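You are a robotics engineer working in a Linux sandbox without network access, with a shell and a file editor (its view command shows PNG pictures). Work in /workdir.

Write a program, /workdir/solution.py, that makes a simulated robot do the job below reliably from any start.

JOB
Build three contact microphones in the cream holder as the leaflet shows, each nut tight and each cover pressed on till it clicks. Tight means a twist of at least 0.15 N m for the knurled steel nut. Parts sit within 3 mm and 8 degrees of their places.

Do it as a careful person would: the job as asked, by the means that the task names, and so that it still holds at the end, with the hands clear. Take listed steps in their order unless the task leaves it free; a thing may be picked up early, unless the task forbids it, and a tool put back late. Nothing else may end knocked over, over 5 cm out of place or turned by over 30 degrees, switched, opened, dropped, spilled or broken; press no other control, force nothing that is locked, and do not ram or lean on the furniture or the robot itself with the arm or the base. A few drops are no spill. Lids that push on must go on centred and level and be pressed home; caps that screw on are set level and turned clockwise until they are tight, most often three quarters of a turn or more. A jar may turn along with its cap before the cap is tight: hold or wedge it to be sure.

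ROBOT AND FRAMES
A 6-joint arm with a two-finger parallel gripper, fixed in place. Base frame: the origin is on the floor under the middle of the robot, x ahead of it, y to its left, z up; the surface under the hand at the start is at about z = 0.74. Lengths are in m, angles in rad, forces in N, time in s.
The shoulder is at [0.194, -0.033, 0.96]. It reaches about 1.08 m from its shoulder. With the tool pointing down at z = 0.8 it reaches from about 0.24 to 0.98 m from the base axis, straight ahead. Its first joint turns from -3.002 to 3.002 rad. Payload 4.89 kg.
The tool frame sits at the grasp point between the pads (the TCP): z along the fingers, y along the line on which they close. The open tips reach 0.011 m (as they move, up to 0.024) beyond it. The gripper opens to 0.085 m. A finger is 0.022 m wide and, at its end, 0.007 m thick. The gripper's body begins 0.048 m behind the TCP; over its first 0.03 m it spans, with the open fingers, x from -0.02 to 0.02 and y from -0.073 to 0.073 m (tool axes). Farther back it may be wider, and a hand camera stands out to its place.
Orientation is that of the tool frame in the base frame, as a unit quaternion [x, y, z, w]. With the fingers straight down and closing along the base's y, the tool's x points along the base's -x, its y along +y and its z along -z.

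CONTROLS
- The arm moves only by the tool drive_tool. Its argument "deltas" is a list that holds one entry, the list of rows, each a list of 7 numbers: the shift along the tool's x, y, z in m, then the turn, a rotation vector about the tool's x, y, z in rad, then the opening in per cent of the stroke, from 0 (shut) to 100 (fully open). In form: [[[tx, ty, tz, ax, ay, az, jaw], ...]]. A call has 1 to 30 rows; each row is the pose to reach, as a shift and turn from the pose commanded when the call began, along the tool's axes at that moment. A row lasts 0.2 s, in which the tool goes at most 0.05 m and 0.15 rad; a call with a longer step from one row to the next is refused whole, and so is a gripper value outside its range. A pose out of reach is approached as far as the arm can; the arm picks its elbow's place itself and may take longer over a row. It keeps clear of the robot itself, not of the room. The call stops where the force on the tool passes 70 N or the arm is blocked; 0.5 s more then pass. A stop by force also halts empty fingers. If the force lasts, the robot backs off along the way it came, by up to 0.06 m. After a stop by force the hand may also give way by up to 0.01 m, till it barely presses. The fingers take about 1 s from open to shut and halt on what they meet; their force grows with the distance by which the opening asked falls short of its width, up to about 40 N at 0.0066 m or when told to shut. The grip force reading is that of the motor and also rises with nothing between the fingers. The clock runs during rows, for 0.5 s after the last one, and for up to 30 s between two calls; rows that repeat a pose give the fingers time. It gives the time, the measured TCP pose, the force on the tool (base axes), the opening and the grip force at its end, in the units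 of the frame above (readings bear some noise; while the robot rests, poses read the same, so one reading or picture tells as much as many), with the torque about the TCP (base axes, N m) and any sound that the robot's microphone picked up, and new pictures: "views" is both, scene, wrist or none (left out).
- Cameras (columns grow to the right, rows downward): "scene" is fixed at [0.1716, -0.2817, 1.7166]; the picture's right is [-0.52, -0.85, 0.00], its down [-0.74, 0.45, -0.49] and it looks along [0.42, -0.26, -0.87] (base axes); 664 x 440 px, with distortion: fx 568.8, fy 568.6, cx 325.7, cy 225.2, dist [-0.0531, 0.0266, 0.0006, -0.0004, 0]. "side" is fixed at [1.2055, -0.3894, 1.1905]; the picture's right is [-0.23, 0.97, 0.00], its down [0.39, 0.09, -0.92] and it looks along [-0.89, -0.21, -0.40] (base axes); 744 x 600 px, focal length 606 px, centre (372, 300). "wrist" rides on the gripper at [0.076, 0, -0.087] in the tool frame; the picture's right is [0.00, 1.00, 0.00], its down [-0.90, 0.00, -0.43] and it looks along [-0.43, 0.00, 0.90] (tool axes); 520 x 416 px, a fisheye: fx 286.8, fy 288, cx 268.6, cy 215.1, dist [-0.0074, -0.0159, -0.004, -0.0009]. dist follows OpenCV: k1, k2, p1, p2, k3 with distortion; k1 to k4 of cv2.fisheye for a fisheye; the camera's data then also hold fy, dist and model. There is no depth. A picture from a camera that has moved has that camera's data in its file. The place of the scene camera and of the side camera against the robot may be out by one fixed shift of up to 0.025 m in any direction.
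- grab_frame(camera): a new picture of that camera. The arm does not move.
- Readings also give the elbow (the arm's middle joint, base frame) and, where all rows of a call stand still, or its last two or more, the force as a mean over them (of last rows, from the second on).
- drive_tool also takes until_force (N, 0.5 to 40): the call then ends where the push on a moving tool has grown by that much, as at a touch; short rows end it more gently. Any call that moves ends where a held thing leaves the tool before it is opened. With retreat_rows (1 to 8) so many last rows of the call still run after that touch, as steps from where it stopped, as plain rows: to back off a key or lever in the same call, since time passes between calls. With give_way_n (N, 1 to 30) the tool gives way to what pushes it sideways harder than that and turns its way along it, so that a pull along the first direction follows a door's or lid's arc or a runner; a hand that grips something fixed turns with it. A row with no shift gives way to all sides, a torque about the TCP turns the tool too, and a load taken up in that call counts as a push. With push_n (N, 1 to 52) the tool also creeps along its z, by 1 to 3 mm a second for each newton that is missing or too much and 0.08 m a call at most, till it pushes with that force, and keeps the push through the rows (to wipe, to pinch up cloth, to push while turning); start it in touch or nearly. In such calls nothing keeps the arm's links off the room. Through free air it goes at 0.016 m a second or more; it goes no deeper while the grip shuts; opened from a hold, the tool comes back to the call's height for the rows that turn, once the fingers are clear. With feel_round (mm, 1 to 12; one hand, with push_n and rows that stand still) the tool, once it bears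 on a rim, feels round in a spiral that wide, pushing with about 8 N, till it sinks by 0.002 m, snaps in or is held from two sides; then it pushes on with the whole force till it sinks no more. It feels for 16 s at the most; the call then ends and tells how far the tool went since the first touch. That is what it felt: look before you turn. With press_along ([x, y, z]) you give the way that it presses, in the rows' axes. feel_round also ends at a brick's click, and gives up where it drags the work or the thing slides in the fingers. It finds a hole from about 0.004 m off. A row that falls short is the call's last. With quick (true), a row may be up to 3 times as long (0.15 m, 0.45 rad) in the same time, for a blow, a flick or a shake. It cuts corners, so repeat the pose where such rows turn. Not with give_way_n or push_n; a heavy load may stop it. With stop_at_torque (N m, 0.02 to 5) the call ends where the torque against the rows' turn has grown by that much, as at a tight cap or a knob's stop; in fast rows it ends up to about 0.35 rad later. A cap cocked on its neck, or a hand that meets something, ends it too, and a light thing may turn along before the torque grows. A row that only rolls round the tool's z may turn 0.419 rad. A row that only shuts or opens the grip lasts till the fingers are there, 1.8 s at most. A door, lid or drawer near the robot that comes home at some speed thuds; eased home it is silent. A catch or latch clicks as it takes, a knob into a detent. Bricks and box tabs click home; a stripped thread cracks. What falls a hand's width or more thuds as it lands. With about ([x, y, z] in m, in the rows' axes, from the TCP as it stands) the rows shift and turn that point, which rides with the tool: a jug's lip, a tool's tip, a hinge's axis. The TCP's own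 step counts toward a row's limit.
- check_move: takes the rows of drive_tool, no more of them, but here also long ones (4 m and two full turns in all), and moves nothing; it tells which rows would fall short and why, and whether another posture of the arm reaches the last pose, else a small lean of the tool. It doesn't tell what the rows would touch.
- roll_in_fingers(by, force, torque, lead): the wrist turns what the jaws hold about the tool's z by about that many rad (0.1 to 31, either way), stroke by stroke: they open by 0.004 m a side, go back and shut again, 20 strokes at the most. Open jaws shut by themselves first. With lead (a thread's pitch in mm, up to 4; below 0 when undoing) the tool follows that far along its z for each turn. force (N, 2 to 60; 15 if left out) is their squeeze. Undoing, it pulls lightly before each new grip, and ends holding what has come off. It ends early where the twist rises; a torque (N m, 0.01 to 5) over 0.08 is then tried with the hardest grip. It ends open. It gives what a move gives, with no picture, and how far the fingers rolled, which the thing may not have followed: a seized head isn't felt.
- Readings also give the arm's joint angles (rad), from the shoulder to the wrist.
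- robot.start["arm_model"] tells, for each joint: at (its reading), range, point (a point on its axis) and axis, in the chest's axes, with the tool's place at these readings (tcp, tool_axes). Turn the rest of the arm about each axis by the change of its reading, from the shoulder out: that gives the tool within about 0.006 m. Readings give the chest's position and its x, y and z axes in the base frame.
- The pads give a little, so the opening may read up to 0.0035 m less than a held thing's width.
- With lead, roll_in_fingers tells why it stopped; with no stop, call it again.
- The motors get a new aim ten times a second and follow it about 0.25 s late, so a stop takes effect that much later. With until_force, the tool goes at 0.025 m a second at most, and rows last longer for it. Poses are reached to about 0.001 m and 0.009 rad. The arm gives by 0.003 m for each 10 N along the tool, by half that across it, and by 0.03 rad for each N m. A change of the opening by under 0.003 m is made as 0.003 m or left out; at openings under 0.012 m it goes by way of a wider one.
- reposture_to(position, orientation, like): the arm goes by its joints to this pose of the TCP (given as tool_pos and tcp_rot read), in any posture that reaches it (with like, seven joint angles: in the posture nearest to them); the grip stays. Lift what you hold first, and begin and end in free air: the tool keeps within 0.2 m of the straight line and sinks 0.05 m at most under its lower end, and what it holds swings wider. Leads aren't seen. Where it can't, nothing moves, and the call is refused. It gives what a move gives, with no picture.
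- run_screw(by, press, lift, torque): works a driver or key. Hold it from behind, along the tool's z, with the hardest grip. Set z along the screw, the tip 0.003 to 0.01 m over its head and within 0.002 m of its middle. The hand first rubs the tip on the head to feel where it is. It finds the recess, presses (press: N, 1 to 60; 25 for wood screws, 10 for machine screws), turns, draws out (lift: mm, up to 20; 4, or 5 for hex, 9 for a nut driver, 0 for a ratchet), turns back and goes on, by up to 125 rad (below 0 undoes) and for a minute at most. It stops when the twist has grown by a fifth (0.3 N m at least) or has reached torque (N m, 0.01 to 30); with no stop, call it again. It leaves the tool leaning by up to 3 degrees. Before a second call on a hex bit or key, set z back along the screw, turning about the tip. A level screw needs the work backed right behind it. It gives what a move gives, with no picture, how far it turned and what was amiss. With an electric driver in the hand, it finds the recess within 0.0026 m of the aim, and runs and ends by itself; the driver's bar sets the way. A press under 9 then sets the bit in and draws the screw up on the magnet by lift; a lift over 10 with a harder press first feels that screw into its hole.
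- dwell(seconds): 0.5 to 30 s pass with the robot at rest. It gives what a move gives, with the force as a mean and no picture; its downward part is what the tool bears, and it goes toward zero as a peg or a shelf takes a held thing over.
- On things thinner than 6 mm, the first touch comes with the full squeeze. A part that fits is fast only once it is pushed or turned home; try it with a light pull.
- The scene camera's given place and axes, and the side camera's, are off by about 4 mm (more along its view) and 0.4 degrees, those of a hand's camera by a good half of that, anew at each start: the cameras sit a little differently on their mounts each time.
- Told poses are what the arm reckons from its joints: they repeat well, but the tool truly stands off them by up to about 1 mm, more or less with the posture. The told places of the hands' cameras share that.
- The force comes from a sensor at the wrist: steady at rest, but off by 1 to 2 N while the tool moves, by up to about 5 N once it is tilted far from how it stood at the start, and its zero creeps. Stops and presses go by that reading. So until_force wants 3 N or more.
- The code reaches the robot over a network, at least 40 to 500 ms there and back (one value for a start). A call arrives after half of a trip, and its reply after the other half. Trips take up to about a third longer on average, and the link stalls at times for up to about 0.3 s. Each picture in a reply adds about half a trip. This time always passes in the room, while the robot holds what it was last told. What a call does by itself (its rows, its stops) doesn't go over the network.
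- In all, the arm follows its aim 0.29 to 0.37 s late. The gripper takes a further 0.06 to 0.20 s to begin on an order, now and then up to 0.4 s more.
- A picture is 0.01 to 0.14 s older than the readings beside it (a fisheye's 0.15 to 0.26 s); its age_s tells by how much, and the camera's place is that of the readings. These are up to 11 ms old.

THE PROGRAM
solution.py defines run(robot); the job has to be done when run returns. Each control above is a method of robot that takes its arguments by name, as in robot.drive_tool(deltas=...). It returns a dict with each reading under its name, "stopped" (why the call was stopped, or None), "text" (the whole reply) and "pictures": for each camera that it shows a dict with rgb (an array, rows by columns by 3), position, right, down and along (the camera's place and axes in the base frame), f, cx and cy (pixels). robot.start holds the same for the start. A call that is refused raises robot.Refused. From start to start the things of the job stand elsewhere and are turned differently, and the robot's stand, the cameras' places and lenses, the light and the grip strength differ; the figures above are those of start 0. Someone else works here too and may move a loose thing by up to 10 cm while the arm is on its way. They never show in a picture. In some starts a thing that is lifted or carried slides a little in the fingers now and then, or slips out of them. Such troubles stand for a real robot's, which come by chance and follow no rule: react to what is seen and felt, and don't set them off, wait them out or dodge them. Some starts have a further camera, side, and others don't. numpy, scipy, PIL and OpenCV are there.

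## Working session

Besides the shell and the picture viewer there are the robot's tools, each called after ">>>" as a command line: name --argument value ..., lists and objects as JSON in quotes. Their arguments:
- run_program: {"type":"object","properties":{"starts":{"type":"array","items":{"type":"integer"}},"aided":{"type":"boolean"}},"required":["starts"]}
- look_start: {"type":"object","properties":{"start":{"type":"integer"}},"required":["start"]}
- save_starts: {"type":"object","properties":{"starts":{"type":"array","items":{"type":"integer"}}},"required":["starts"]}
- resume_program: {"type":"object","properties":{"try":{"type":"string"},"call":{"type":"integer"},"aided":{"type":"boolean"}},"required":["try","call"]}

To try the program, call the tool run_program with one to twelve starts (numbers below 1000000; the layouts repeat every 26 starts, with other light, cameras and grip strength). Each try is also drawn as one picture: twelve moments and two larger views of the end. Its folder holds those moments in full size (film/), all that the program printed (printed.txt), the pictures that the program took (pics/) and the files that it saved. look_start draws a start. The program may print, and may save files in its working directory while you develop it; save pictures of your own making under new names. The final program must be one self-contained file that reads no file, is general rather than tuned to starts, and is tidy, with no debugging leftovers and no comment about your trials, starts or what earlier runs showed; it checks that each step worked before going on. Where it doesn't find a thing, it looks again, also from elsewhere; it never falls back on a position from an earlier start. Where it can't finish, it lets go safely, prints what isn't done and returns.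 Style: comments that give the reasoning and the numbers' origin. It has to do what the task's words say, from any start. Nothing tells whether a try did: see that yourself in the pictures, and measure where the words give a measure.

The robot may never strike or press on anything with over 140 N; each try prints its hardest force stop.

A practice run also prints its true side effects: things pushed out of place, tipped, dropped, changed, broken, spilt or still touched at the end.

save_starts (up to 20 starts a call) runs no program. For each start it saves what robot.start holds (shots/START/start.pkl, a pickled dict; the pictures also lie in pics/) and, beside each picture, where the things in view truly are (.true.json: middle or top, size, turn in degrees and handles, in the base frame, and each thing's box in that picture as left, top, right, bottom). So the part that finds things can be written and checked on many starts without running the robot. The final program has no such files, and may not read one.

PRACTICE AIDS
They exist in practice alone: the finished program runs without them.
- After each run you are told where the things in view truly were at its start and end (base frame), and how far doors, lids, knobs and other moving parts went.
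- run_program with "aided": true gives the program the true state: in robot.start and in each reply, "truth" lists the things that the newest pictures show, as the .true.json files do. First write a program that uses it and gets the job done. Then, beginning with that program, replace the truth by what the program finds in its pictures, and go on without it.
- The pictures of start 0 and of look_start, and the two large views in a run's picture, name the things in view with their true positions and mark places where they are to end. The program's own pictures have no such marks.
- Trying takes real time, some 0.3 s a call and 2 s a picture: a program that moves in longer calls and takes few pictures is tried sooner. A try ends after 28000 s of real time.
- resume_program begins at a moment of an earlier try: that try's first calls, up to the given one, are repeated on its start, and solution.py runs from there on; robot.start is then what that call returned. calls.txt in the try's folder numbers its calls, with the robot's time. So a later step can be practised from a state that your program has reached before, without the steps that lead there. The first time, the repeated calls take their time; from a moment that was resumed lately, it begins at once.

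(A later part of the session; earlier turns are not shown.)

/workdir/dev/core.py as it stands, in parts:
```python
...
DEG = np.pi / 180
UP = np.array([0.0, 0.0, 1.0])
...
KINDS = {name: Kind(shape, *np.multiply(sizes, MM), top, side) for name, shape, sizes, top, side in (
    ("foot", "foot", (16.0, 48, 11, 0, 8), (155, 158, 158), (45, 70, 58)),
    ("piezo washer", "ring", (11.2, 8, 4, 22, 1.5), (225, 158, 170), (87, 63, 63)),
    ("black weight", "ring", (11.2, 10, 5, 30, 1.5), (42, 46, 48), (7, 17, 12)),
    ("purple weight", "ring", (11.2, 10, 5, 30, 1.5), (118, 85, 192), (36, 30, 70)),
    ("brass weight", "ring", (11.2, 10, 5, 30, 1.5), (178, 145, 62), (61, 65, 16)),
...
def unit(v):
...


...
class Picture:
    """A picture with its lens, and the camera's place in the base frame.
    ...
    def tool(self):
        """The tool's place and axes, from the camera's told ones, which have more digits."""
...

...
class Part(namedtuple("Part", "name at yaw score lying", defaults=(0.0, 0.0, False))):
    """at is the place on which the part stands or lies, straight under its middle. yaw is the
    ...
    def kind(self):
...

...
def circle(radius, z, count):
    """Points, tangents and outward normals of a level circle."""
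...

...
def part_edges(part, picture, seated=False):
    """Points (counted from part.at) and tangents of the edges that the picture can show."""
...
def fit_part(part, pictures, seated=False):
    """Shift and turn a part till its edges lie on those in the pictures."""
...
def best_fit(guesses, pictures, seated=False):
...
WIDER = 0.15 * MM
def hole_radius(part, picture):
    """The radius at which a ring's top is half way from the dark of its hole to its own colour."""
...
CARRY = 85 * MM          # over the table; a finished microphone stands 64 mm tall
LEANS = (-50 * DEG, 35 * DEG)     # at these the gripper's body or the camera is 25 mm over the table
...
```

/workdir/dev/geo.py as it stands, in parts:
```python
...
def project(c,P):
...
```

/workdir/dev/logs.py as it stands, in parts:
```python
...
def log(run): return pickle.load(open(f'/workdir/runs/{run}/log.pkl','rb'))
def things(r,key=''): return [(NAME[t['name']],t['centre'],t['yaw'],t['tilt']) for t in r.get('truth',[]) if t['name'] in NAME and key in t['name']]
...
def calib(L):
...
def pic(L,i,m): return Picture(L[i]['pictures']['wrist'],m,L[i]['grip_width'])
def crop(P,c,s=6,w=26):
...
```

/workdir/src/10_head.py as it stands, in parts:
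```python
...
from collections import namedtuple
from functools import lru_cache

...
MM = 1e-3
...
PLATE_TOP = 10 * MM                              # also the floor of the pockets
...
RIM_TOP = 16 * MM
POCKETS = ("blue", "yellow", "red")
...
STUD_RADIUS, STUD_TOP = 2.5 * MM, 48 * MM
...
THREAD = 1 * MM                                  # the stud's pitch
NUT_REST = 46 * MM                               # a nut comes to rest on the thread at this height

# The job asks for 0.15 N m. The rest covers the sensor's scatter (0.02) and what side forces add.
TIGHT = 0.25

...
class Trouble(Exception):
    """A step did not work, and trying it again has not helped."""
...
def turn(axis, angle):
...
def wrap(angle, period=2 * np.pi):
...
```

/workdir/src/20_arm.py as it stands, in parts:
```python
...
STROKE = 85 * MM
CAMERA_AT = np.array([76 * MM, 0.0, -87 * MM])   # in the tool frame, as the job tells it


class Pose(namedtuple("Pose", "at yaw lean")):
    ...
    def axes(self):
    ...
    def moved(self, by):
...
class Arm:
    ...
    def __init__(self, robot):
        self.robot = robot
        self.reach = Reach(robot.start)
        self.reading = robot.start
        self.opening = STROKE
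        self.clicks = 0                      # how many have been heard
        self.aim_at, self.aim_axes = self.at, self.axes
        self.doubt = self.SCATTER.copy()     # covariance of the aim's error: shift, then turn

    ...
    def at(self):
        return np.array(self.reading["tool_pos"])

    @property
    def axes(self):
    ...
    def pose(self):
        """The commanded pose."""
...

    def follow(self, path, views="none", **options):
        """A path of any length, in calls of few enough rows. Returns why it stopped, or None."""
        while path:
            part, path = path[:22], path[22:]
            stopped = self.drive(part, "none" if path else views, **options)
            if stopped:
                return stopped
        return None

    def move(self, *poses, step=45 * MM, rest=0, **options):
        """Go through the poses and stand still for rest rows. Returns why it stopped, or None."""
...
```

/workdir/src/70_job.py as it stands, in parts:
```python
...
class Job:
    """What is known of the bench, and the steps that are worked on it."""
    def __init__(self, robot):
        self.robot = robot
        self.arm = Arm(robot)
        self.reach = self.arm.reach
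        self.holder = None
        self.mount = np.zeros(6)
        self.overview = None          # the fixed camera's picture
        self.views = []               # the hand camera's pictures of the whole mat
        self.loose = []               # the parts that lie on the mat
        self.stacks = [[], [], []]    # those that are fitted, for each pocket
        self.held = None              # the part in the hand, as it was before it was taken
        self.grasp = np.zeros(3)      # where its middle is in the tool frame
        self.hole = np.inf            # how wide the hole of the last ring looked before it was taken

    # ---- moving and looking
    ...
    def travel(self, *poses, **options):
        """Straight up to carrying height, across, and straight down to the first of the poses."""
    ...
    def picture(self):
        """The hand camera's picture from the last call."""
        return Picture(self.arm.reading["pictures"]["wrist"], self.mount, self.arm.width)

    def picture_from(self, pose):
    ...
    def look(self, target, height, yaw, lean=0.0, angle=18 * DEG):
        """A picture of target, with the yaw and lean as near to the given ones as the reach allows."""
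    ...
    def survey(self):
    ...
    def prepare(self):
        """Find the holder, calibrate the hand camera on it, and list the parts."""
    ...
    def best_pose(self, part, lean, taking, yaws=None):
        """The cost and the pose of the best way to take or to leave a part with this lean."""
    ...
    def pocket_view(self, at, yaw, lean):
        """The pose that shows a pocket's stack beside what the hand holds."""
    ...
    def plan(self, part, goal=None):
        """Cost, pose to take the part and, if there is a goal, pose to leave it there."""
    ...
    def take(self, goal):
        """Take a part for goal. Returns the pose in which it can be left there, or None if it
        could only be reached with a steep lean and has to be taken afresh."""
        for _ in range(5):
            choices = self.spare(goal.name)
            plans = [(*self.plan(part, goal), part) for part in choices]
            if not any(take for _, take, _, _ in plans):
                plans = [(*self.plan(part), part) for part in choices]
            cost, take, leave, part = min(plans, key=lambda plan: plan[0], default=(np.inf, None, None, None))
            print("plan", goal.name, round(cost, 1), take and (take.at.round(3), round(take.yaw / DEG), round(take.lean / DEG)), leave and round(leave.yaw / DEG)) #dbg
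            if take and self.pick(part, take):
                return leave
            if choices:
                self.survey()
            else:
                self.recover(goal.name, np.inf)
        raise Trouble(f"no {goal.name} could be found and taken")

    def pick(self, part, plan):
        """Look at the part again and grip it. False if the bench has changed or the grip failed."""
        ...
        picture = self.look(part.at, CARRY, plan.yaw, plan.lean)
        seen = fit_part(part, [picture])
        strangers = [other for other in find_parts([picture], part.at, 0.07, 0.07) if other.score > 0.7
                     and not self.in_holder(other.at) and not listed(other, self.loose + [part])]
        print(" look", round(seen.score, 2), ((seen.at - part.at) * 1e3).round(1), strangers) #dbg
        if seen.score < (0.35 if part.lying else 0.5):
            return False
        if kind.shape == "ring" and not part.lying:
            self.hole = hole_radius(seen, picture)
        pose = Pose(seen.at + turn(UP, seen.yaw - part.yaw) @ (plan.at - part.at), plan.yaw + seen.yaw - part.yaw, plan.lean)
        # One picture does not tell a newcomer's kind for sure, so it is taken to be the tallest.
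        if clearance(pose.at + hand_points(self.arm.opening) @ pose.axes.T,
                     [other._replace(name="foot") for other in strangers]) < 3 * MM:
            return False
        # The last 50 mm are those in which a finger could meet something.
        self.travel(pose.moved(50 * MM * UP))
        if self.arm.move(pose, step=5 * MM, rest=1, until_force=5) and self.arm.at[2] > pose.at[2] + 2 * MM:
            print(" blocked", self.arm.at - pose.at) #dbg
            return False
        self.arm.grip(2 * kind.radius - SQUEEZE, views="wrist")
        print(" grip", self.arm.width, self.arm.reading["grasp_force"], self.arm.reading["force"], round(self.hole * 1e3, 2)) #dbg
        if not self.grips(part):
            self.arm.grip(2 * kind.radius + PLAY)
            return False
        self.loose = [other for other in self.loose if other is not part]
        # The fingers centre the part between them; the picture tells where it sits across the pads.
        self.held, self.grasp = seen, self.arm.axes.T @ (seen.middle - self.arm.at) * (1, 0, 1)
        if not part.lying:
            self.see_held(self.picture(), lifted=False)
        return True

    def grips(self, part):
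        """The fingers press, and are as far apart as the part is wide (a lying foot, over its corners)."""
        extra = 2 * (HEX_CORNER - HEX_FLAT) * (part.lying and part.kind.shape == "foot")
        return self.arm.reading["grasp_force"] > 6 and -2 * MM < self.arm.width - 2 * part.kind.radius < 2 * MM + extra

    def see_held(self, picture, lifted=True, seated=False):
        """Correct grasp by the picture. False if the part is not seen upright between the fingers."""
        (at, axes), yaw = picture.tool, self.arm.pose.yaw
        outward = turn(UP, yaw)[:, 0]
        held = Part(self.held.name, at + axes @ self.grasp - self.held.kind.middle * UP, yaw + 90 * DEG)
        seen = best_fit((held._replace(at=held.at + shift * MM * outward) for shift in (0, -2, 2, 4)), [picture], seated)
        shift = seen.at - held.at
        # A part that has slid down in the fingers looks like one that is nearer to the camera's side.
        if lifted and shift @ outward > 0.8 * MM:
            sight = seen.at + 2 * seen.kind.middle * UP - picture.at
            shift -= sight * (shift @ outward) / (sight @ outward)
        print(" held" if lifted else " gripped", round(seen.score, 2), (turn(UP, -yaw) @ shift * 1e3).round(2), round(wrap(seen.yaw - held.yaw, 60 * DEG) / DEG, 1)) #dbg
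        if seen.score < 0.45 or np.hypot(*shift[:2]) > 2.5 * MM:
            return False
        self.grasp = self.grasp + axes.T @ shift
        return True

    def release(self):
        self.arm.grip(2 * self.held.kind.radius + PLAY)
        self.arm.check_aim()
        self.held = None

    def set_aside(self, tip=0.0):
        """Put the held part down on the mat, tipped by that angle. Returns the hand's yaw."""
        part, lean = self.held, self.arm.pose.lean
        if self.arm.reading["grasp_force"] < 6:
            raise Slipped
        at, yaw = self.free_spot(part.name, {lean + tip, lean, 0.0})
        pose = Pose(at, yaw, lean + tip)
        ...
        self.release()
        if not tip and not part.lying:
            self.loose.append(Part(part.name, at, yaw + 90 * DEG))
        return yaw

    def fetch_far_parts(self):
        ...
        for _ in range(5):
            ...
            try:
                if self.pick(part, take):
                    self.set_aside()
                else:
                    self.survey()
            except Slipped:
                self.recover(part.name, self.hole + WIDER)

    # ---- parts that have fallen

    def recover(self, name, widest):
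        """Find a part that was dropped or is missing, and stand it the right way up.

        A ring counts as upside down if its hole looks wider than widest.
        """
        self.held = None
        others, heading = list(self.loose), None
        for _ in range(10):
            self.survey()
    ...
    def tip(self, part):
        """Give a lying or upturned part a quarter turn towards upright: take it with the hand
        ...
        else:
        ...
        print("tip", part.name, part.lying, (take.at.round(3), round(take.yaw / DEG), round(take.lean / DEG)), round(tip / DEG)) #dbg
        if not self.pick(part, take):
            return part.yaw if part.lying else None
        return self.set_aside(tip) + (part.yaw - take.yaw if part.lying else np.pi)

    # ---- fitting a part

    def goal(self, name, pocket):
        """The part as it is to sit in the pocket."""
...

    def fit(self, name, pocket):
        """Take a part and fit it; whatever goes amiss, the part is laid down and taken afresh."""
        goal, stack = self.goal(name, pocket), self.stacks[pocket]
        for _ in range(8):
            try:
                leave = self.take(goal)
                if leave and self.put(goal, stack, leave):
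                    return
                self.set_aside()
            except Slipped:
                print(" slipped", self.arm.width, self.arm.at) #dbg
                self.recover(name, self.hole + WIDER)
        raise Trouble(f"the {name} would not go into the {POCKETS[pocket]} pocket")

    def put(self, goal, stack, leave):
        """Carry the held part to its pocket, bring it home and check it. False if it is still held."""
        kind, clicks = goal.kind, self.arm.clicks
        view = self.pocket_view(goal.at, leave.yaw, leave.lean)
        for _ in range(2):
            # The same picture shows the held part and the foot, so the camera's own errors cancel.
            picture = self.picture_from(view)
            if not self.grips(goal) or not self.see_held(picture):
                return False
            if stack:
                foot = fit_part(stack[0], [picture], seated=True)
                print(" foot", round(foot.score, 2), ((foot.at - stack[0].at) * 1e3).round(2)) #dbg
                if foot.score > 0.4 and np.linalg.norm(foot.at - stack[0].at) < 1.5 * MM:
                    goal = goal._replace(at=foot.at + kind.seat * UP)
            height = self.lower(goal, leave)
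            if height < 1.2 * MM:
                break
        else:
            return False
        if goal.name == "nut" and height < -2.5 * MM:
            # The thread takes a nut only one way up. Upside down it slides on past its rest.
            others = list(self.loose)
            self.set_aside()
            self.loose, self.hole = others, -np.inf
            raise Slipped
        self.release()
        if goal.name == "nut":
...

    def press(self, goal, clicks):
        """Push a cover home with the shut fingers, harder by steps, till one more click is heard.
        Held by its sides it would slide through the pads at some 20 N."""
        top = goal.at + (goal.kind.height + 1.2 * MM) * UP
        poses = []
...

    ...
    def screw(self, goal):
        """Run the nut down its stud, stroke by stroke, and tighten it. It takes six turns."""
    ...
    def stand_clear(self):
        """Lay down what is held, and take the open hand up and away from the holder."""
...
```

```bash
cd /workdir && cat dev/geo.py | head -60; cat > dev/bias.py <<'E'
import sys
from logs import *
import geo
tiles=[]
for run in sys.argv[1:]:
    L=log(run); h,m=calib(L); print(run,h.at)
    for i,r in enumerate(L):
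        if not any(n.startswith(' gripped') for n in r['notes']): continue
        k=max(j for j in range(i) if any(n.startswith(' look') for n in L[j]['notes']))
        name=[n for q in L[:i] for n in q['notes'] if n.startswith(('plan','fetch'))][-1]
        name=[n for n in KINDS if n in name][0]
        at=np.array(r['tool_pos']); 
        T=[t for t in things(r) if t[0]==name and np.linalg.norm(np.array(t[1])-at)<.045]
        if not T: continue
        t=T[0]; true=Part(name,np.r_[t[1][:2],h.at[2]],(t[2]+30)*DEG if name=='foot' else 0)
        Pl,Pg=pic(L,k,m),pic(L,i,m)
        gs=[true._replace(yaw=true.yaw+a*DEG) for a in (0,30)]
        a,b=best_fit(gs,[Pl]),best_fit(gs,[Pg])
        out=unit(Pg.tool[1][:,0]*(1,1,0))
        print(f'  {i} {name:14s} out {np.arctan2(out[1],out[0])/DEG:5.0f} look {(a.at-true.at)@out*1e3:5.2f} grip {(b.at-true.at)@out*1e3:5.2f} diff {(b.at-a.at)@out*1e3:5.2f}  {a.score:.2f} {b.score:.2f}')
        if name in('foot','piezo washer','nut','red cover') and len(tiles)<40:
            s,w=4,50 if name!='red cover' else 62
            c=a.at+a.kind.middle*UP; u,v=Pg.project(c).round().astype(int)
            im=crop(Pg,c,s,w).copy()
            pts,_=part_edges(a,Pg)
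            for p in Pg.project(a.at+pts): cv2.circle(im,tuple(np.int32((p-(u-w,v-w)+.5)*s)),1,(255,0,0),-1)
            tiles.append((run,name,cv2.resize(im,(400,400))))
seen=set();sel=[]
for r,n,im in tiles:
    if (r,n) not in seen: seen.add((r,n)); sel.append(im)
sheet=np.vstack([np.hstack(sel[k:k+4]) for k in range(0,len(sel)//4*4,4)])
cv2.imwrite('tmp/bias.png',sheet[...,::-1])
E
./py dev/bias.py 014_start0 014_start16 014_start19
```

```text
import numpy as np, cv2, pickle, json
from scipy.spatial.transform import Rotation as Rot
np.set_printoptions(precision=4,suppress=True,linewidth=200)
def project(c,P):
    P=np.asarray(P,float)
    M=np.array([c['right'],c['down'],c['along']])
    q=(P-np.array(c['position']))@M.T
    x,y,z=q[...,0],q[...,1],q[...,2]
    fy=c.get('fy',c['f'])
    if c.get('model')=='fisheye':
        r=np.hypot(x,y);t=np.arctan2(r,z);k=c['dist'];t2=t*t
        s=t*(1+t2*(k[0]+t2*(k[1]+t2*(k[2]+t2*k[3]))))/np.maximum(r,1e-12)
        u,v=x*s,y*s
    else:
        u,v=x/z,y/z
        if 'dist' in c:
            k1,k2,p1,p2,k3=c['dist'];r2=u*u+v*v;s=1+r2*(k1+r2*(k2+r2*k3))
            u,v=u*s+2*p1*u*v+p2*(r2+2*u*u),v*s+p1*(r2+2*v*v)+2*p2*u*v
    return np.stack([c['f']*u+c['cx'],fy*v+c['cy']],-1)
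def topview(c,x0,x1,y0,y1,z,res):
    xs=np.arange(x0,x1,res);ys=np.arange(y1,y0,-res)
    X,Y=np.meshgrid(xs,ys)
    uv=project(c,np.stack([X,Y,np.full_like(X,z)],-1)).astype(np.float32)
    return cv2.remap(c['rgb'],uv[...,0],uv[...,1],cv2.INTER_CUBIC)
def start(i): return pickle.load(open(f'/workdir/shots/{i}/start.pkl','rb'))
def truth(i):
    T={}
    for c in ('scene','wrist','side'):
        for t in json.load(open(f'/workdir/shots/{i}/pics/000_{c}.true.json'))['things']:
            T[(t['name'],tuple(t['centre']))]=t
    return list(T.values())
def save(n,rgb): cv2.imwrite('/workdir/tmp/'+n,np.ascontiguousarray(rgb[...,::-1]))
def grid(ims,n):
    ims=list(ims)
    while len(ims)%n: ims.append(np.zeros_like(ims[0]))
    return np.vstack([np.hstack(ims[i:i+n]) for i in range(0,len(ims),n)])
014_start0 [ 0.5077 -0.7508  0.7401]
  18 foot           out    70 look  0.45 grip  0.36 diff -0.09  0.94 0.84
  34 foot           out   123 look  0.27 grip  0.21 diff -0.06  0.79 0.65
  44 foot           out   -64 look -0.46 grip -0.33 diff  0.12  0.88 0.67
  54 piezo washer   out    90 look  0.19 grip  0.47 diff  0.28  1.00 0.79
  63 piezo washer   out    90 look  0.63 grip  0.54 diff -0.09  1.00 0.81
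  72 piezo washer   out    60 look  0.30 grip  0.26 diff -0.04  1.00 0.79
  81 black weight   out    75 look  0.32 grip  0.52 diff  0.20  0.84 0.74
  90 purple weight  out    60 look  0.48 grip  0.73 diff  0.25  1.00 0.84
  110 brass weight   out    90 look  0.27 grip  0.22 diff -0.05  1.00 1.00
  119 nut            out   120 look  0.45 grip  0.19 diff -0.26  1.00 0.90
  178 nut            out    90 look  0.59 grip  0.57 diff -0.02  1.00 0.96
  231 nut            out    90 look  0.25 grip  0.78 diff  0.53  1.00 0.98
  243 nut            out    90 look  0.69 grip  0.70 diff  0.01  1.00 1.00
  351 blue cover     out    90 look  0.77 grip  0.95 diff  0.18  1.00 0.84
  369 yellow cover   out    90 look  0.19 grip  0.47 diff  0.28  1.00 0.92
  387 red cover      out    75 look  0.31 grip  0.30 diff -0.01  0.88 0.88
014_start16 [ 0.4567 -0.8008  0.7398]
  18 foot           out    69 look -1.51 grip -0.21 diff  1.30  0.85 0.88
  28 foot           out    89 look  0.26 grip  0.71 diff  0.45  0.86 0.86
  40 foot           out    82 look  0.10 grip  0.26 diff  0.15  0.92 0.74
  49 foot           out    -8 look -0.70 grip  0.01 diff  0.71  0.77 0.70
  59 piezo washer   out   105 look  0.30 grip  0.70 diff  0.40  1.00 0.83
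  68 piezo washer   out    90 look  0.53 grip  0.50 diff -0.03  1.00 0.81
  77 piezo washer   out    90 look  0.04 grip  0.38 diff  0.35  1.00 0.88
  95 black weight   out    90 look  0.76 grip  1.03 diff  0.27  0.89 0.78
  104 purple weight  out    90 look  0.35 grip  0.88 diff  0.53  1.00 0.84
  113 brass weight   out     0 look -0.76 grip -0.64 diff  0.12  1.00 0.79
  124 nut            out   135 look  0.61 grip  0.90 diff  0.29  1.00 0.93
  176 nut            out    90 look  0.10 grip  0.30 diff  0.21  1.00 0.89
  228 nut            out    15 look -0.50 grip -0.24 diff  0.26  1.00 0.77
  332 blue cover     out   105 look  0.99 grip  1.17 diff  0.18  1.00 0.96
  352 yellow cover   out    30 look -0.35 grip -0.01 diff  0.34  0.95 0.84
  370 red cover      out    -0 look -0.63 grip -0.06 diff  0.57  0.75 0.66
014_start19 [ 0.3571 -0.7507  0.74  ]
  18 foot           out    97 look  0.06 grip -0.01 diff -0.07  0.65 0.67
  29 foot           out   115 look  0.71 grip  0.85 diff  0.13  0.64 0.69
  44 foot           out    93 look  0.77 grip  1.13 diff  0.36  0.55 0.71
  62 foot           out    90 look  0.10 grip  0.29 diff  0.18  0.66 0.61
  72 piezo washer   out    75 look  0.33 grip  0.38 diff  0.05  1.00 0.91
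  81 piezo washer   out   150 look  1.20 grip  1.24 diff  0.04  1.00 0.77
  93 piezo washer   out    30 look  0.14 grip  0.06 diff -0.08  1.00 0.74
  102 piezo washer   out    90 look  0.30 grip  0.56 diff  0.26  1.00 0.95
  111 black weight   out    60 look -0.05 grip -0.06 diff -0.01  0.82 0.81
  121 purple weight  out    45 look  0.52 grip  0.90 diff  0.38  1.00 0.81
  131 brass weight   out   135 look  1.48 grip  1.57 diff  0.10  0.93 0.88
  140 nut            out    90 look -0.08 grip -0.08 diff -0.01  1.00 0.91
  192 nut            out     0 look -0.35 grip  0.05 diff  0.39  1.00 0.77
  244 nut            out   105 look  0.72 grip  0.81 diff  0.09  1.00 0.83
  295 blue cover     out    15 look  0.38 grip  0.43 diff  0.05  0.98 0.77
  313 yellow cover   out    90 look  0.99 grip  1.36 diff  0.36  1.00 0.89
  331 red cover      out   120 look  0.76 grip  0.72 diff -0.04  0.93 0.88
```

```bash
cd /workdir && cat > dev/camat.py <<'E'
import sys,glob
from logs import *
for run in sorted(glob.glob('runs/01[24]_*')):
    L=log(run[5:]); D=[];A=[];RR=[]
    for r in L:
        if 'wrist' in (r.get('pictures') or {}):
            P=Picture(r['pictures']['wrist']); R=Rotation.from_quat(r['tcp_rot']).as_matrix()
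            D.append(R.T@(P.told_at-r['tool_pos'])); A.append(Rotation.from_matrix(R.T@P.tool[1]).as_rotvec())
    D=np.array(D)*1e3;A=np.array(A)*1e3
    print(run,len(D),'first',D[0].round(2),A[0].round(1),'mean',D.mean(0).round(2),'sd',D.std(0).round(2),'rot',A.mean(0).round(1),A.std(0).round(1))
print({k:v for k,v in L[18]['pictures']['wrist'].items() if k!='rgb'},L[18]['tool_pos'],L[18]['tcp_rot'])
E
./py dev/camat.py
```

```text
runs/012_start10 70 first [ 76.1  -0.2 -87. ] [-1.7 -1.1  0.9] mean [ 75.56  -0.24 -87.11] sd [0.22 0.24 0.16] rot [-0.9  1.5  1.3] [1.  1.1 0.8]
runs/012_start14 67 first [ 75.7  -0.4 -87.1] [-0.2  0.6 -0.9] mean [ 75.76   0.27 -87.09] sd [0.18 0.22 0.17] rot [ 0.2  0.6 -0.7] [0.8 0.8 0.8]
runs/012_start15 85 first [ 76.1    0.23 -86.8 ] [-0.2  0.3  0.5] mean [ 75.69  -0.29 -87.09] sd [0.21 0.22 0.16] rot [ 0.6 -0.3  1. ] [0.9 0.7 0.9]
runs/012_start16 55 first [ 76.1  -0.1 -87.3] [-1.4  1.4 -0. ] mean [ 75.59  -0.15 -87.1 ] sd [0.23 0.23 0.17] rot [ 0.5  1.7 -0. ] [1.2 1.4 0.8]
runs/012_start17 65 first [ 75.5   0.1 -87.3] [-0.6 -0.3  1.3] mean [ 76.01   0.2  -87.17] sd [0.24 0.22 0.19] rot [-0.8  0.3  1. ] [0.9 0.8 0.9]
runs/012_start18 58 first [ 76.27   0.2  -87.25] [-1.1 -2.5  0.9] mean [ 75.85  -0.38 -87.15] sd [0.21 0.25 0.13] rot [-1.7  0.6  0.8] [0.9 1.  0.9]
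runs/012_start19 14 first [ 75.7  -0.1 -87.2] [ 0.7  0.6 -0.1] mean [ 75.51  -0.03 -87.15] sd [0.22 0.25 0.15] rot [-0.3  0.2 -0.3] [0.7 0.7 0.7]
runs/012_start20 82 first [ 75.9  -0.4 -87.3] [ 1.8 -1.2  0.4] mean [ 75.35  -0.2  -87.17] sd [0.2  0.24 0.16] rot [-1.2 -0.5 -0.2] [0.9 1.  0.5]
runs/012_start21 57 first [ 76.17  -0.03 -87.05] [ 1.9 -1.4 -0.2] mean [ 75.57  -0.35 -87.14] sd [0.24 0.26 0.14] rot [-0.8 -0.3 -0.1] [0.9 1.  0.9]
runs/012_start22 57 first [ 75.2  -0.1 -86.8] [-0.3 -0.3  0.5] mean [ 75.79   0.38 -87.13] sd [0.24 0.24 0.17] rot [0.5 0.1 1. ] [0.8 0.8 0.8]
runs/012_start3 65 first [ 75.6   0.5 -87.1] [-1.5 -1.9  1.4] mean [ 75.97   0.04 -87.16] sd [0.28 0.22 0.18] rot [-1.4  0.9  0.6] [1.6 1.3 0.8]
runs/012_start7 57 first [ 75.8   0.3 -87.2] [ 0.1 -0.7  0.6] mean [ 76.01   0.1  -87.13] sd [0.22 0.25 0.18] rot [0.  0.2 0.5] [0.8 0.8 0.8]
runs/014_start0 93 first [ 75.6   0.5 -87.2] [0.8 0.6 0.2] mean [ 75.97   0.13 -87.12] sd [0.2  0.21 0.17] rot [ 0.4  0.1 -0.4] [0.7 0.9 0.7]
runs/014_start16 85 first [ 76.1  -0.1 -87.3] [-1.4  1.4 -0. ] mean [ 75.54  -0.14 -87.1 ] sd [0.21 0.28 0.18] rot [ 0.5  1.5 -0.2] [1.2 1.2 0.9]
runs/014_start19 91 first [ 75.7  -0.1 -87.2] [ 0.7  0.6 -0.1] mean [ 75.43  -0.02 -87.11] sd [0.2  0.25 0.15] rot [-0.2 -0.2 -0.2] [0.7 0.7 0.9]
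{'position': array([ 0.5468, -0.5238,  0.8588]), 'right': array([0.9924, 0.123 , 0.0008]), 'down': array([ 0.1107, -0.8973,  0.4274]), 'along': array([ 0.0533, -0.4241, -0.9041]), 'f': 286.8, 'cx': 268.6, 'cy': 215.1, 'fy': 288.0, 'dist': array([-0.0074, -0.0159, -0.004 , -0.0009]), 'model': 'fisheye', 'age_s': 0.212} [0.5561, -0.5983, 0.7714] [0.662, 0.75, 0.001, -0.001]
```

```bash
cd /workdir && cat > dev/camat.py <<'E'
import sys,glob
from logs import *
for run in sorted(glob.glob('runs/01[24]_*')):
    L=log(run[5:]); A=[];B=[];Y=[]
    for r in L:
        if 'wrist' in (r.get('pictures') or {}):
            P=Picture(r['pictures']['wrist']); R=P.tool[1]
            A.append(np.hstack([R,np.eye(3)])); B.append((P.told_at-r['tool_pos'])*1e3-R@(75.8,0,-87.1))
    A=np.vstack(A);B=np.hstack(B)
    def f(M):
        x=np.linalg.solve(M.T@M+.05*np.eye(M.shape[1]),M.T@B); return x.round(2),(B-M@x).reshape(-1,3).std(0).round(2)
    print(run,'tool',*f(A[:,:3]),'base',*f(A[:,3:]),'both',*f(A))
E
./py dev/camat.py
```

```text
runs/012_start10 tool [-0.11 -0.25  0.1 ] [0.18 0.18 0.15] base [-0.27 -0.12 -0.1 ] [0.17 0.17 0.15] both [-0.05 -0.09 -0.07 -0.19 -0.08 -0.17] [0.17 0.16 0.15]
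runs/012_start14 tool [0.02 0.3  0.06] [0.18 0.17 0.17] base [ 0.32  0.04 -0.06] [0.17 0.15 0.17] both [ 0.05  0.06  0.13  0.28 -0.02  0.07] [0.17 0.15 0.17]
runs/012_start15 tool [-0.14 -0.41 -0.01] [0.18 0.21 0.16] base [-0.47 -0.11  0.01] [0.15 0.15 0.16] both [-0.05 -0.07 -0.04 -0.41 -0.07 -0.03] [0.15 0.15 0.16]
runs/012_start16 tool [-0.07 -0.18  0.13] [0.21 0.16 0.18] base [-0.28 -0.05 -0.13] [0.17 0.16 0.18] both [-0.04  0.02  0.04 -0.29 -0.02 -0.09] [0.16 0.15 0.18]
runs/012_start17 tool [ 0.24  0.2  -0.05] [0.18 0.26 0.17] base [0.25 0.3  0.05] [0.13 0.2  0.17] both [-0.04 -0.08  0.45  0.32  0.34  0.5 ] [0.14 0.18 0.17]
runs/012_start18 tool [ 0.1  -0.29 -0.01] [0.2  0.16 0.13] base [-0.3   0.15  0.01] [0.19 0.14 0.13] both [-0.13 -0.12 -0.04 -0.2   0.26 -0.04] [0.18 0.12 0.13]
runs/012_start19 tool [-0.27  0.02 -0.03] [0.22 0.16 0.15] base [-0.04 -0.39  0.03] [0.15 0.15 0.15] both [-0.05  0.05 -0.02 -0.07 -0.36  0.01] [0.15 0.14 0.15]
runs/012_start20 tool [-0.49 -0.08 -0.1 ] [0.21 0.22 0.17] base [-0.13 -0.54  0.11] [0.15 0.15 0.17] both [-0.02  0.01 -0.21 -0.13 -0.52 -0.1 ] [0.14 0.15 0.17]
runs/012_start21 tool [-0.26 -0.28 -0.06] [0.19 0.22 0.14] base [-0.34 -0.29  0.08] [0.13 0.19 0.14] both [-0.11 -0.05 -0.27 -0.3  -0.22 -0.2 ] [0.13 0.18 0.14]
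runs/012_start22 tool [ 0.    0.27 -0.02] [0.19 0.22 0.15] base [0.35 0.03 0.02] [0.15 0.15 0.15] both [-0.11 -0.13  0.02  0.47  0.13  0.04] [0.15 0.13 0.15]
runs/012_start3 tool [0.26 0.11 0.01] [0.21 0.26 0.18] base [ 0.19  0.42 -0.05] [0.16 0.16 0.17] both [-0.06 -0.03  0.18  0.21  0.48  0.12] [0.16 0.15 0.17]
runs/012_start7 tool [ 0.22  0.06 -0.02] [0.22 0.21 0.15] base [0.1  0.31 0.  ] [0.18 0.16 0.15] both [-0.11 -0.06 -0.05  0.16  0.4  -0.06] [0.18 0.14 0.15]
runs/014_start0 tool [ 0.18  0.13 -0.01] [0.19 0.18 0.16] base [0.14 0.23 0.01] [0.17 0.14 0.16] both [-0.12  0.05 -0.03  0.09  0.34 -0.03] [0.16 0.14 0.16]
runs/014_start16 tool [-0.12 -0.17  0.12] [0.21 0.18 0.2 ] base [-0.3  -0.05 -0.12] [0.18 0.17 0.2 ] both [-0.08  0.05  0.14 -0.32  0.02  0.02] [0.17 0.16 0.2 ]
runs/014_start19 tool [-0.39  0.02 -0.03] [0.21 0.19 0.15] base [ 0.01 -0.43  0.03] [0.18 0.16 0.15] both [-0.1  -0.01 -0.04  0.02 -0.34 -0.01] [0.17 0.16 0.15]
```

```bash
cd /workdir && python3 - <<'E'
import re
def sub(f,a,b):
    s=open(f).read(); assert s.count(a)==1,(f,a,s.count(a)); open(f,'w').write(s.replace(a,b))
A='src/20_arm.py'; J='src/70_job.py'
sub(A,'''CAMERA_AT = np.array([76 * MM, 0.0, -87 * MM])   # in the tool frame, as the job tells it
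''','''CAMERA_AT = np.array([75.7, 0.0, -87.1]) * MM    # in the tool frame: the mean of its told places
''')
sub(A,'''        self.clicks = 0                      # how many have been heard
''','''        self.clicks = 0                      # how many have been heard
        self.offset, self.offsets = np.zeros(3), 0
''')
sub(A,'''        return np.array(self.reading["tool_pos"])
''','''        return self.reading["tool_pos"] + self.offset
''')
sub(A,'''    def follow(self, path''','''    def agree_with(self, at):
        """The readings stand off the hand camera's told places by a steady 0.5 mm or so, as much
        as the parts have play. A running mean of that offset brings them into the camera's frame."""
        self.offsets += 1
        change = (at - self.at) / min(self.offsets, 10)
        self.offset, self.aim_at = self.offset + change, self.aim_at + change

    def follow(self, path''')
sub(J,'''        return Picture(self.arm.reading["pictures"]["wrist"], self.mount, self.arm.width)
''','''        picture = Picture(self.arm.reading["pictures"]["wrist"], self.mount, self.arm.width)
        self.arm.agree_with(picture.tool[0])
        return picture
''')
sub(J,'''        self.hole = np.inf            # how wide the hole of the last ring looked before it was taken
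''','''        self.widest = np.inf          # a hole wider than this shows that that part is upside down
''')
sub(J,'''                self.recover(goal.name, np.inf)
''','''                self.widest = np.inf
                self.recover(goal.name)
''')
sub(J,'''            self.hole = hole_radius(seen, picture)
''','''            self.widest = hole_radius(seen, picture) + WIDER
''')
sub(J,'round(self.hole * 1e3, 2)) #dbg','round((self.widest - WIDER) * 1e3, 2)) #dbg')
s=open(J).read()
a=s.index('        # The fingers centre the part between them; the picture'); b=s.index('    def grips(')
s=s[:a]+'''        # The fingers centre the part between them; the picture tells where it sits across the pads.
        self.held, self.grasp = seen, self.arm.axes.T @ (seen.middle - self.arm.at) * (1, 0, 1)
        if not part.lying:
            picture = self.picture()
            shift = self.seen_off(picture, [turn(UP, pose.yaw) @ (x * MM, 0, 0) for x in (0, -2, 2)])
            if shift is not None:
                self.grasp = self.grasp + picture.tool[1].T @ shift
        return True

'''+s[b:]
a=s.index('    def see_held('); b=s.index('    def release(')
s=s[:a]+'''    def seen_off(self, picture, guesses):
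        """How far the held part is seen from where grasp puts it; None if it is not seen upright."""
        (at, axes), yaw = picture.tool, self.arm.pose.yaw
        held = Part(self.held.name, at + axes @ self.grasp - self.held.kind.middle * UP, yaw + 90 * DEG)
        seen = best_fit((held._replace(at=held.at + guess) for guess in guesses), [picture])
        print(" seen", round(seen.score, 2), (turn(UP, -yaw) @ (seen.at - held.at) * 1e3).round(2), round(wrap(seen.yaw - held.yaw, 60 * DEG) / DEG, 1)) #dbg
        return seen.at - held.at if seen.score > 0.45 else None

    def see_slide(self, picture):
        """Correct grasp if the part has slid down in the fingers. False if it is not seen there."""
        shift = self.seen_off(picture, [-drop * MM * UP for drop in (0, 2, 4, 6)])
        if shift is None:
            return False
        # One picture gives a line of sight, and the part is where that meets its plumb line.
        (at, axes), outward = picture.tool, turn(UP, self.arm.pose.yaw)[:, 0]
        sight = at + axes @ self.grasp + self.held.kind.middle * UP + shift - picture.at
        slide = shift[2] - sight[2] * (shift @ outward) / (sight @ outward)
        # Fits scatter by 0.3 mm across the line of sight; less than that is no sign of a slide.
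        if abs(slide * (sight @ outward) / sight[2]) > 0.35 * MM:
            print(" slide", round(slide * 1e3, 2)) #dbg
            self.grasp = self.grasp + axes.T @ (slide * UP)
        return True

'''+s[b:]
s=s.replace('''        if not tip and not part.lying:
            self.loose.append(Part(part.name, at, yaw + 90 * DEG))
''','')
s=s.replace('''            try:
                if self.pick(part, take):
                    self.set_aside()
                else:
                    self.survey()
            except Slipped:
                self.recover(part.name, self.hole + WIDER)
''','''            if not self.pick(part, take):
                self.survey()
                continue
            with suppress(Slipped):
                self.set_aside()
            self.recover(part.name)
''')
s=s.replace('''    def recover(self, name, widest):
        """Find a part that was dropped or is missing, and stand it the right way up.

        A ring counts as upside down if its hole looks wider than widest.
        """
        self.held = None
        others, heading = list(self.loose), None
''','''    def recover(self, name):
        """Find a part that was laid down, dropped or is missing, and stand it the right way up."""
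        self.held = None
        others, widest, heading = list(self.loose), self.widest, None
''')
a=s.index('    def fit(self'); b=s.index('    def press(')
s=s[:a]+'''    def fit(self, name, pocket):
        """Take a part and fit it; whatever goes amiss, the part is laid down and taken afresh."""
        goal, stack = self.goal(name, pocket), self.stacks[pocket]
        for _ in range(8):
            with suppress(Slipped):
                leave = self.take(goal)
                if leave and self.put(goal, stack, leave):
                    return
                self.set_aside()
            print(" again", self.arm.width, self.arm.at) #dbg
            self.recover(name)
        raise Trouble(f"the {name} would not go into the {POCKETS[pocket]} pocket")

    def put(self, goal, stack, leave):
        """Carry the held part to its pocket, bring it home and check it. False if it is still held."""
        kind, clicks = goal.kind, self.arm.clicks
        view = self.pocket_view(goal.at, leave.yaw, leave.lean)
        for _ in range(3):
            # The same picture shows the held part and the foot, so the camera's own errors cancel.
            picture = self.picture_from(view)
            if not self.grips(goal) or not self.see_slide(picture):
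                return False
            if stack:
                foot = fit_part(stack[0], [picture], seated=True)
                print(" foot", round(foot.score, 2), ((foot.at - stack[0].at) * 1e3).round(2)) #dbg
                if foot.score > 0.4 and np.linalg.norm(foot.at - stack[0].at) < 1.5 * MM:
                    goal = goal._replace(at=foot.at + kind.seat * UP)
            height = self.lower(goal, leave)
            if height < HOME:
                break
        else:
            return False
        if goal.name == "nut" and height < -2.5 * MM:
            # The thread takes a nut only one way up. Upside down it slides on past its rest.
            self.widest -= 2 * WIDER
            return False
        self.release()
        if goal.name == "nut":
            self.screw(goal)
        elif kind.shape == "cover":
            self.press(goal, clicks)
        stack.append(self.check(goal, view))
        return True

    def lower(self, goal, leave):
        """Let the held part down till it bears. Returns how much higher than it should it then stands."""
        kind = goal.kind
        # Heights over its seat: where the part meets the rim or the stud, and where it comes to rest.
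        entry = RIM_TOP - PLATE_TOP if kind.shape == "foot" else STUD_TOP - kind.seat
        rest = NUT_REST - kind.seat if goal.name == "nut" else COVER_REST if kind.shape == "cover" else 0.0
        seat = leave._replace(at=goal.middle - leave.axes @ self.grasp)
        # 7 mm of room, in case the part slides in the fingers on the way.
        self.travel(seat.moved((entry + 7 * MM) * UP), rest=1)
        # The firmer pushes take a part down a chamfer on which the first one has stopped.
        for force in (4, 8, 12):
            self.arm.move(seat.moved((rest - 4 * MM) * UP), step=2 * MM, until_force=force)
            height = (self.arm.at + self.arm.axes @ self.grasp - goal.middle)[2] - rest
            print(" lower", force, bool(self.arm.reading["stopped"]), round(height * 1e3, 2), self.arm.reading["force"], self.arm.width) #dbg
            if not self.grips(goal):
                raise Slipped
            if height < HOME:
                break
        return height

    def check(self, goal, view):
        """The part as it is seen in its pocket, if need be from further sides."""
        for swing in (0, 50, -50, 100, -100):
            picture = self.look(goal.at, CARRY, view.yaw + swing * DEG) if swing else self.picture_from(view)
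            seen = fit_part(goal, [picture], seated=True)
            print(" check", round(seen.score, 2), ((seen.at - goal.at) * 1e3).round(2), round(wrap(seen.yaw - goal.yaw, 60 * DEG) / DEG, 1)) #dbg
            if seen.score > 0.45 and np.linalg.norm(seen.at - goal.at) < 2 * MM:
                return seen
        raise Trouble(f"the {goal.name} is not seen in its pocket")

'''+s[b:]
s=s.replace('(goal.kind.height + 1.2 * MM)','(goal.kind.height + COVER_REST)')
open(J,'w').write(s)
sub('src/10_head.py','from functools','from contextlib import suppress\nfrom functools')
sub('src/10_head.py','''rest on the thread at this height
''','''rest on the thread at this height
COVER_REST = 1.2 * MM                            # and a cover this far above its seat, till it clicks
HOME = 1.2 * MM                                  # a part that is caught on an edge stands 2 mm or more too high
''')
E
grep -n "self.hole" src/*.py
cat > dev/tiptest.py <<'E'

def run(robot):
    job = Job(robot)
    job.prepare()
    for name in ("nut", "red cover", "foot", "piezo washer", "black weight", "blue cover"):
        try:
            parts = [p for p in job.loose if p.name == name]
            ways = [(job.best_pose(p, LEANS[0], True)[0], k) for k, p in enumerate(parts)]
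            part = parts[min(ways)[1]]
            print("TEST", name, part.at, min(ways))
            if min(ways)[0] == np.inf:
                job.pick(part, job.plan(part)[1]); job.set_aside(); job.recover(name)
                part = max((p for p in job.loose if p.name == name), key=lambda p: min(np.linalg.norm(p.at - q.at) for q in parts))
            with suppress(Slipped):
                job.tip(part)
            job.recover(name)
            print("DONE", name, len(job.loose))
        except Trouble as t:
            print("TROUBLE", t)
            if job.held: job.set_aside()
            job.survey()
    job.stand_clear()
E
./build.sh dev/tiptest.py dev/harness.py
```

```text
1479 solution.py
```

>>> run_program --starts '[2,7]' --aided true

```text
start 2: the program ran to its end; ended at 838 s after 187 calls; force stops 0; side effects: none; picture: runs/015_start2/film.png
truly, at the start (base frame, m): microphone foot middle [0.474, -0.611, 0.764], turned 153.0 degrees; pink piezo washer middle [0.28, -0.72, 0.744], turned 131.0 degrees; brass weight middle [0.187, -0.611, 0.745], turned 113.0 degrees; microphone foot middle [0.486, -0.702, 0.764], turned -128.0 degrees; pink piezo washer middle [0.559, -0.536, 0.744], turned -38.0 degrees; purple weight middle [0.623, -0.677, 0.745], turned -63.0 degrees; microphone foot middle [0.367, -0.701, 0.764], turned -61.0 degrees; pink piezo washer middle [0.337, -0.627, 0.744], turned -152.0 degrees; black weight middle [0.368, -0.537, 0.745], turned -102.0 degrees; knurled steel nut middle [0.235, -0.597, 0.744], turned 86.0 degrees; red microphone cover middle [0.241, -0.814, 0.759], turned 18.0 degrees; knurled steel nut middle [0.419, -0.614, 0.744], turned -92.0 degrees; yellow microphone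 cover middle [0.289, -0.608, 0.759], turned -1.0 degrees; knurled steel nut middle [0.447, -0.555, 0.744], turned -160.0 degrees; blue microphone cover middle [0.212, -0.693, 0.759], turned -74.0 degrees
truly, at the end (base frame, m): microphone foot middle [0.506, -0.585, 0.756], turned 2.0 degrees; pink piezo washer middle [0.28, -0.72, 0.744], turned 131.0 degrees; brass weight middle [0.187, -0.611, 0.745], turned 113.0 degrees; microphone foot middle [0.486, -0.702, 0.764], turned -128.0 degrees; pink piezo washer middle [0.455, -0.571, 0.744], turned -127.0 degrees; purple weight middle [0.623, -0.677, 0.745], turned -63.0 degrees; microphone foot middle [0.367, -0.701, 0.764], turned -61.0 degrees; pink piezo washer middle [0.337, -0.627, 0.744], turned -152.0 degrees; black weight middle [0.487, -0.631, 0.745], turned -54.0 degrees; knurled steel nut middle [0.235, -0.597, 0.744], turned 86.0 degrees; red microphone cover middle [0.368, -0.653, 0.759], turned 86.0 degrees; knurled steel nut middle [0.419, -0.614, 0.744], turned -92.0 degrees; yellow microphone cover middle [0.289, -0.608, 0.759], turned -1.0 degrees; knurled steel nut middle [0.577, -0.632, 0.744], turned -137.0 degrees; blue microphone cover middle [0.401, -0.57, 0.757], turned 180.0 degrees; yellow guard cage middle [0.725, -0.606, 0.779], turned -180.0 degrees
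['DONE blue cover 12']

start 7: the program ran to its end; ended at 928 s after 224 calls; force stops 0; side effects: none; picture: runs/015_start7/film.png
truly, at the start (base frame, m): microphone foot middle [0.698, -0.585, 0.764], turned 168.0 degrees; pink piezo washer middle [0.578, -0.642, 0.744], turned -99.0 degrees; brass weight middle [0.507, -0.679, 0.745], turned -179.0 degrees; microphone foot middle [0.582, -0.716, 0.764], turned -175.0 degrees; pink piezo washer middle [0.306, -0.597, 0.744], turned -66.0 degrees; purple weight middle [0.469, -0.736, 0.745], turned 114.0 degrees; microphone foot middle [0.694, -0.742, 0.764], turned -79.0 degrees; pink piezo washer middle [0.6, -0.583, 0.744], turned -70.0 degrees; black weight middle [0.69, -0.528, 0.745], turned -141.0 degrees; knurled steel nut middle [0.417, -0.706, 0.744], turned 131.0 degrees; red microphone cover middle [0.27, -0.758, 0.759], turned -146.0 degrees; knurled steel nut middle [0.432, -0.647, 0.744], turned -54.0 degrees; yellow microphone cover middle [0.338, -0.692, 0.759], turned 70.0 degrees; knurled steel nut middle [0.363, -0.56, 0.744], turned -35.0 degrees; blue microphone cover middle [0.441, -0.586, 0.759], turned -57.0 degrees
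truly, at the end (base frame, m): microphone foot middle [0.494, -0.579, 0.756], turned -88.0 degrees; pink piezo washer middle [0.578, -0.642, 0.744], turned -99.0 degrees; brass weight middle [0.507, -0.679, 0.745], turned -179.0 degrees; microphone foot middle [0.582, -0.716, 0.764], turned -175.0 degrees; pink piezo washer middle [0.306, -0.597, 0.744], turned -66.0 degrees; purple weight middle [0.469, -0.736, 0.745], turned 114.0 degrees; microphone foot middle [0.694, -0.742, 0.764], turned -79.0 degrees; pink piezo washer middle [0.471, -0.564, 0.751], turned 93.0 degrees; black weight middle [0.387, -0.632, 0.745], turned -138.0 degrees; knurled steel nut middle [0.417, -0.706, 0.744], turned 131.0 degrees; red microphone cover middle [0.373, -0.542, 0.759], turned 29.0 degrees; knurled steel nut middle [0.432, -0.647, 0.744], turned -54.0 degrees; yellow microphone cover middle [0.338, -0.692, 0.759], turned 70.0 degrees; knurled steel nut middle [0.539, -0.601, 0.744], turned -95.0 degrees; blue microphone cover middle [0.48, -0.636, 0.757], turned -60.0 degrees; microphone leaflet middle [0.472, -0.987, 0.873], turned -168.0 degrees
['parts 10 []']
```

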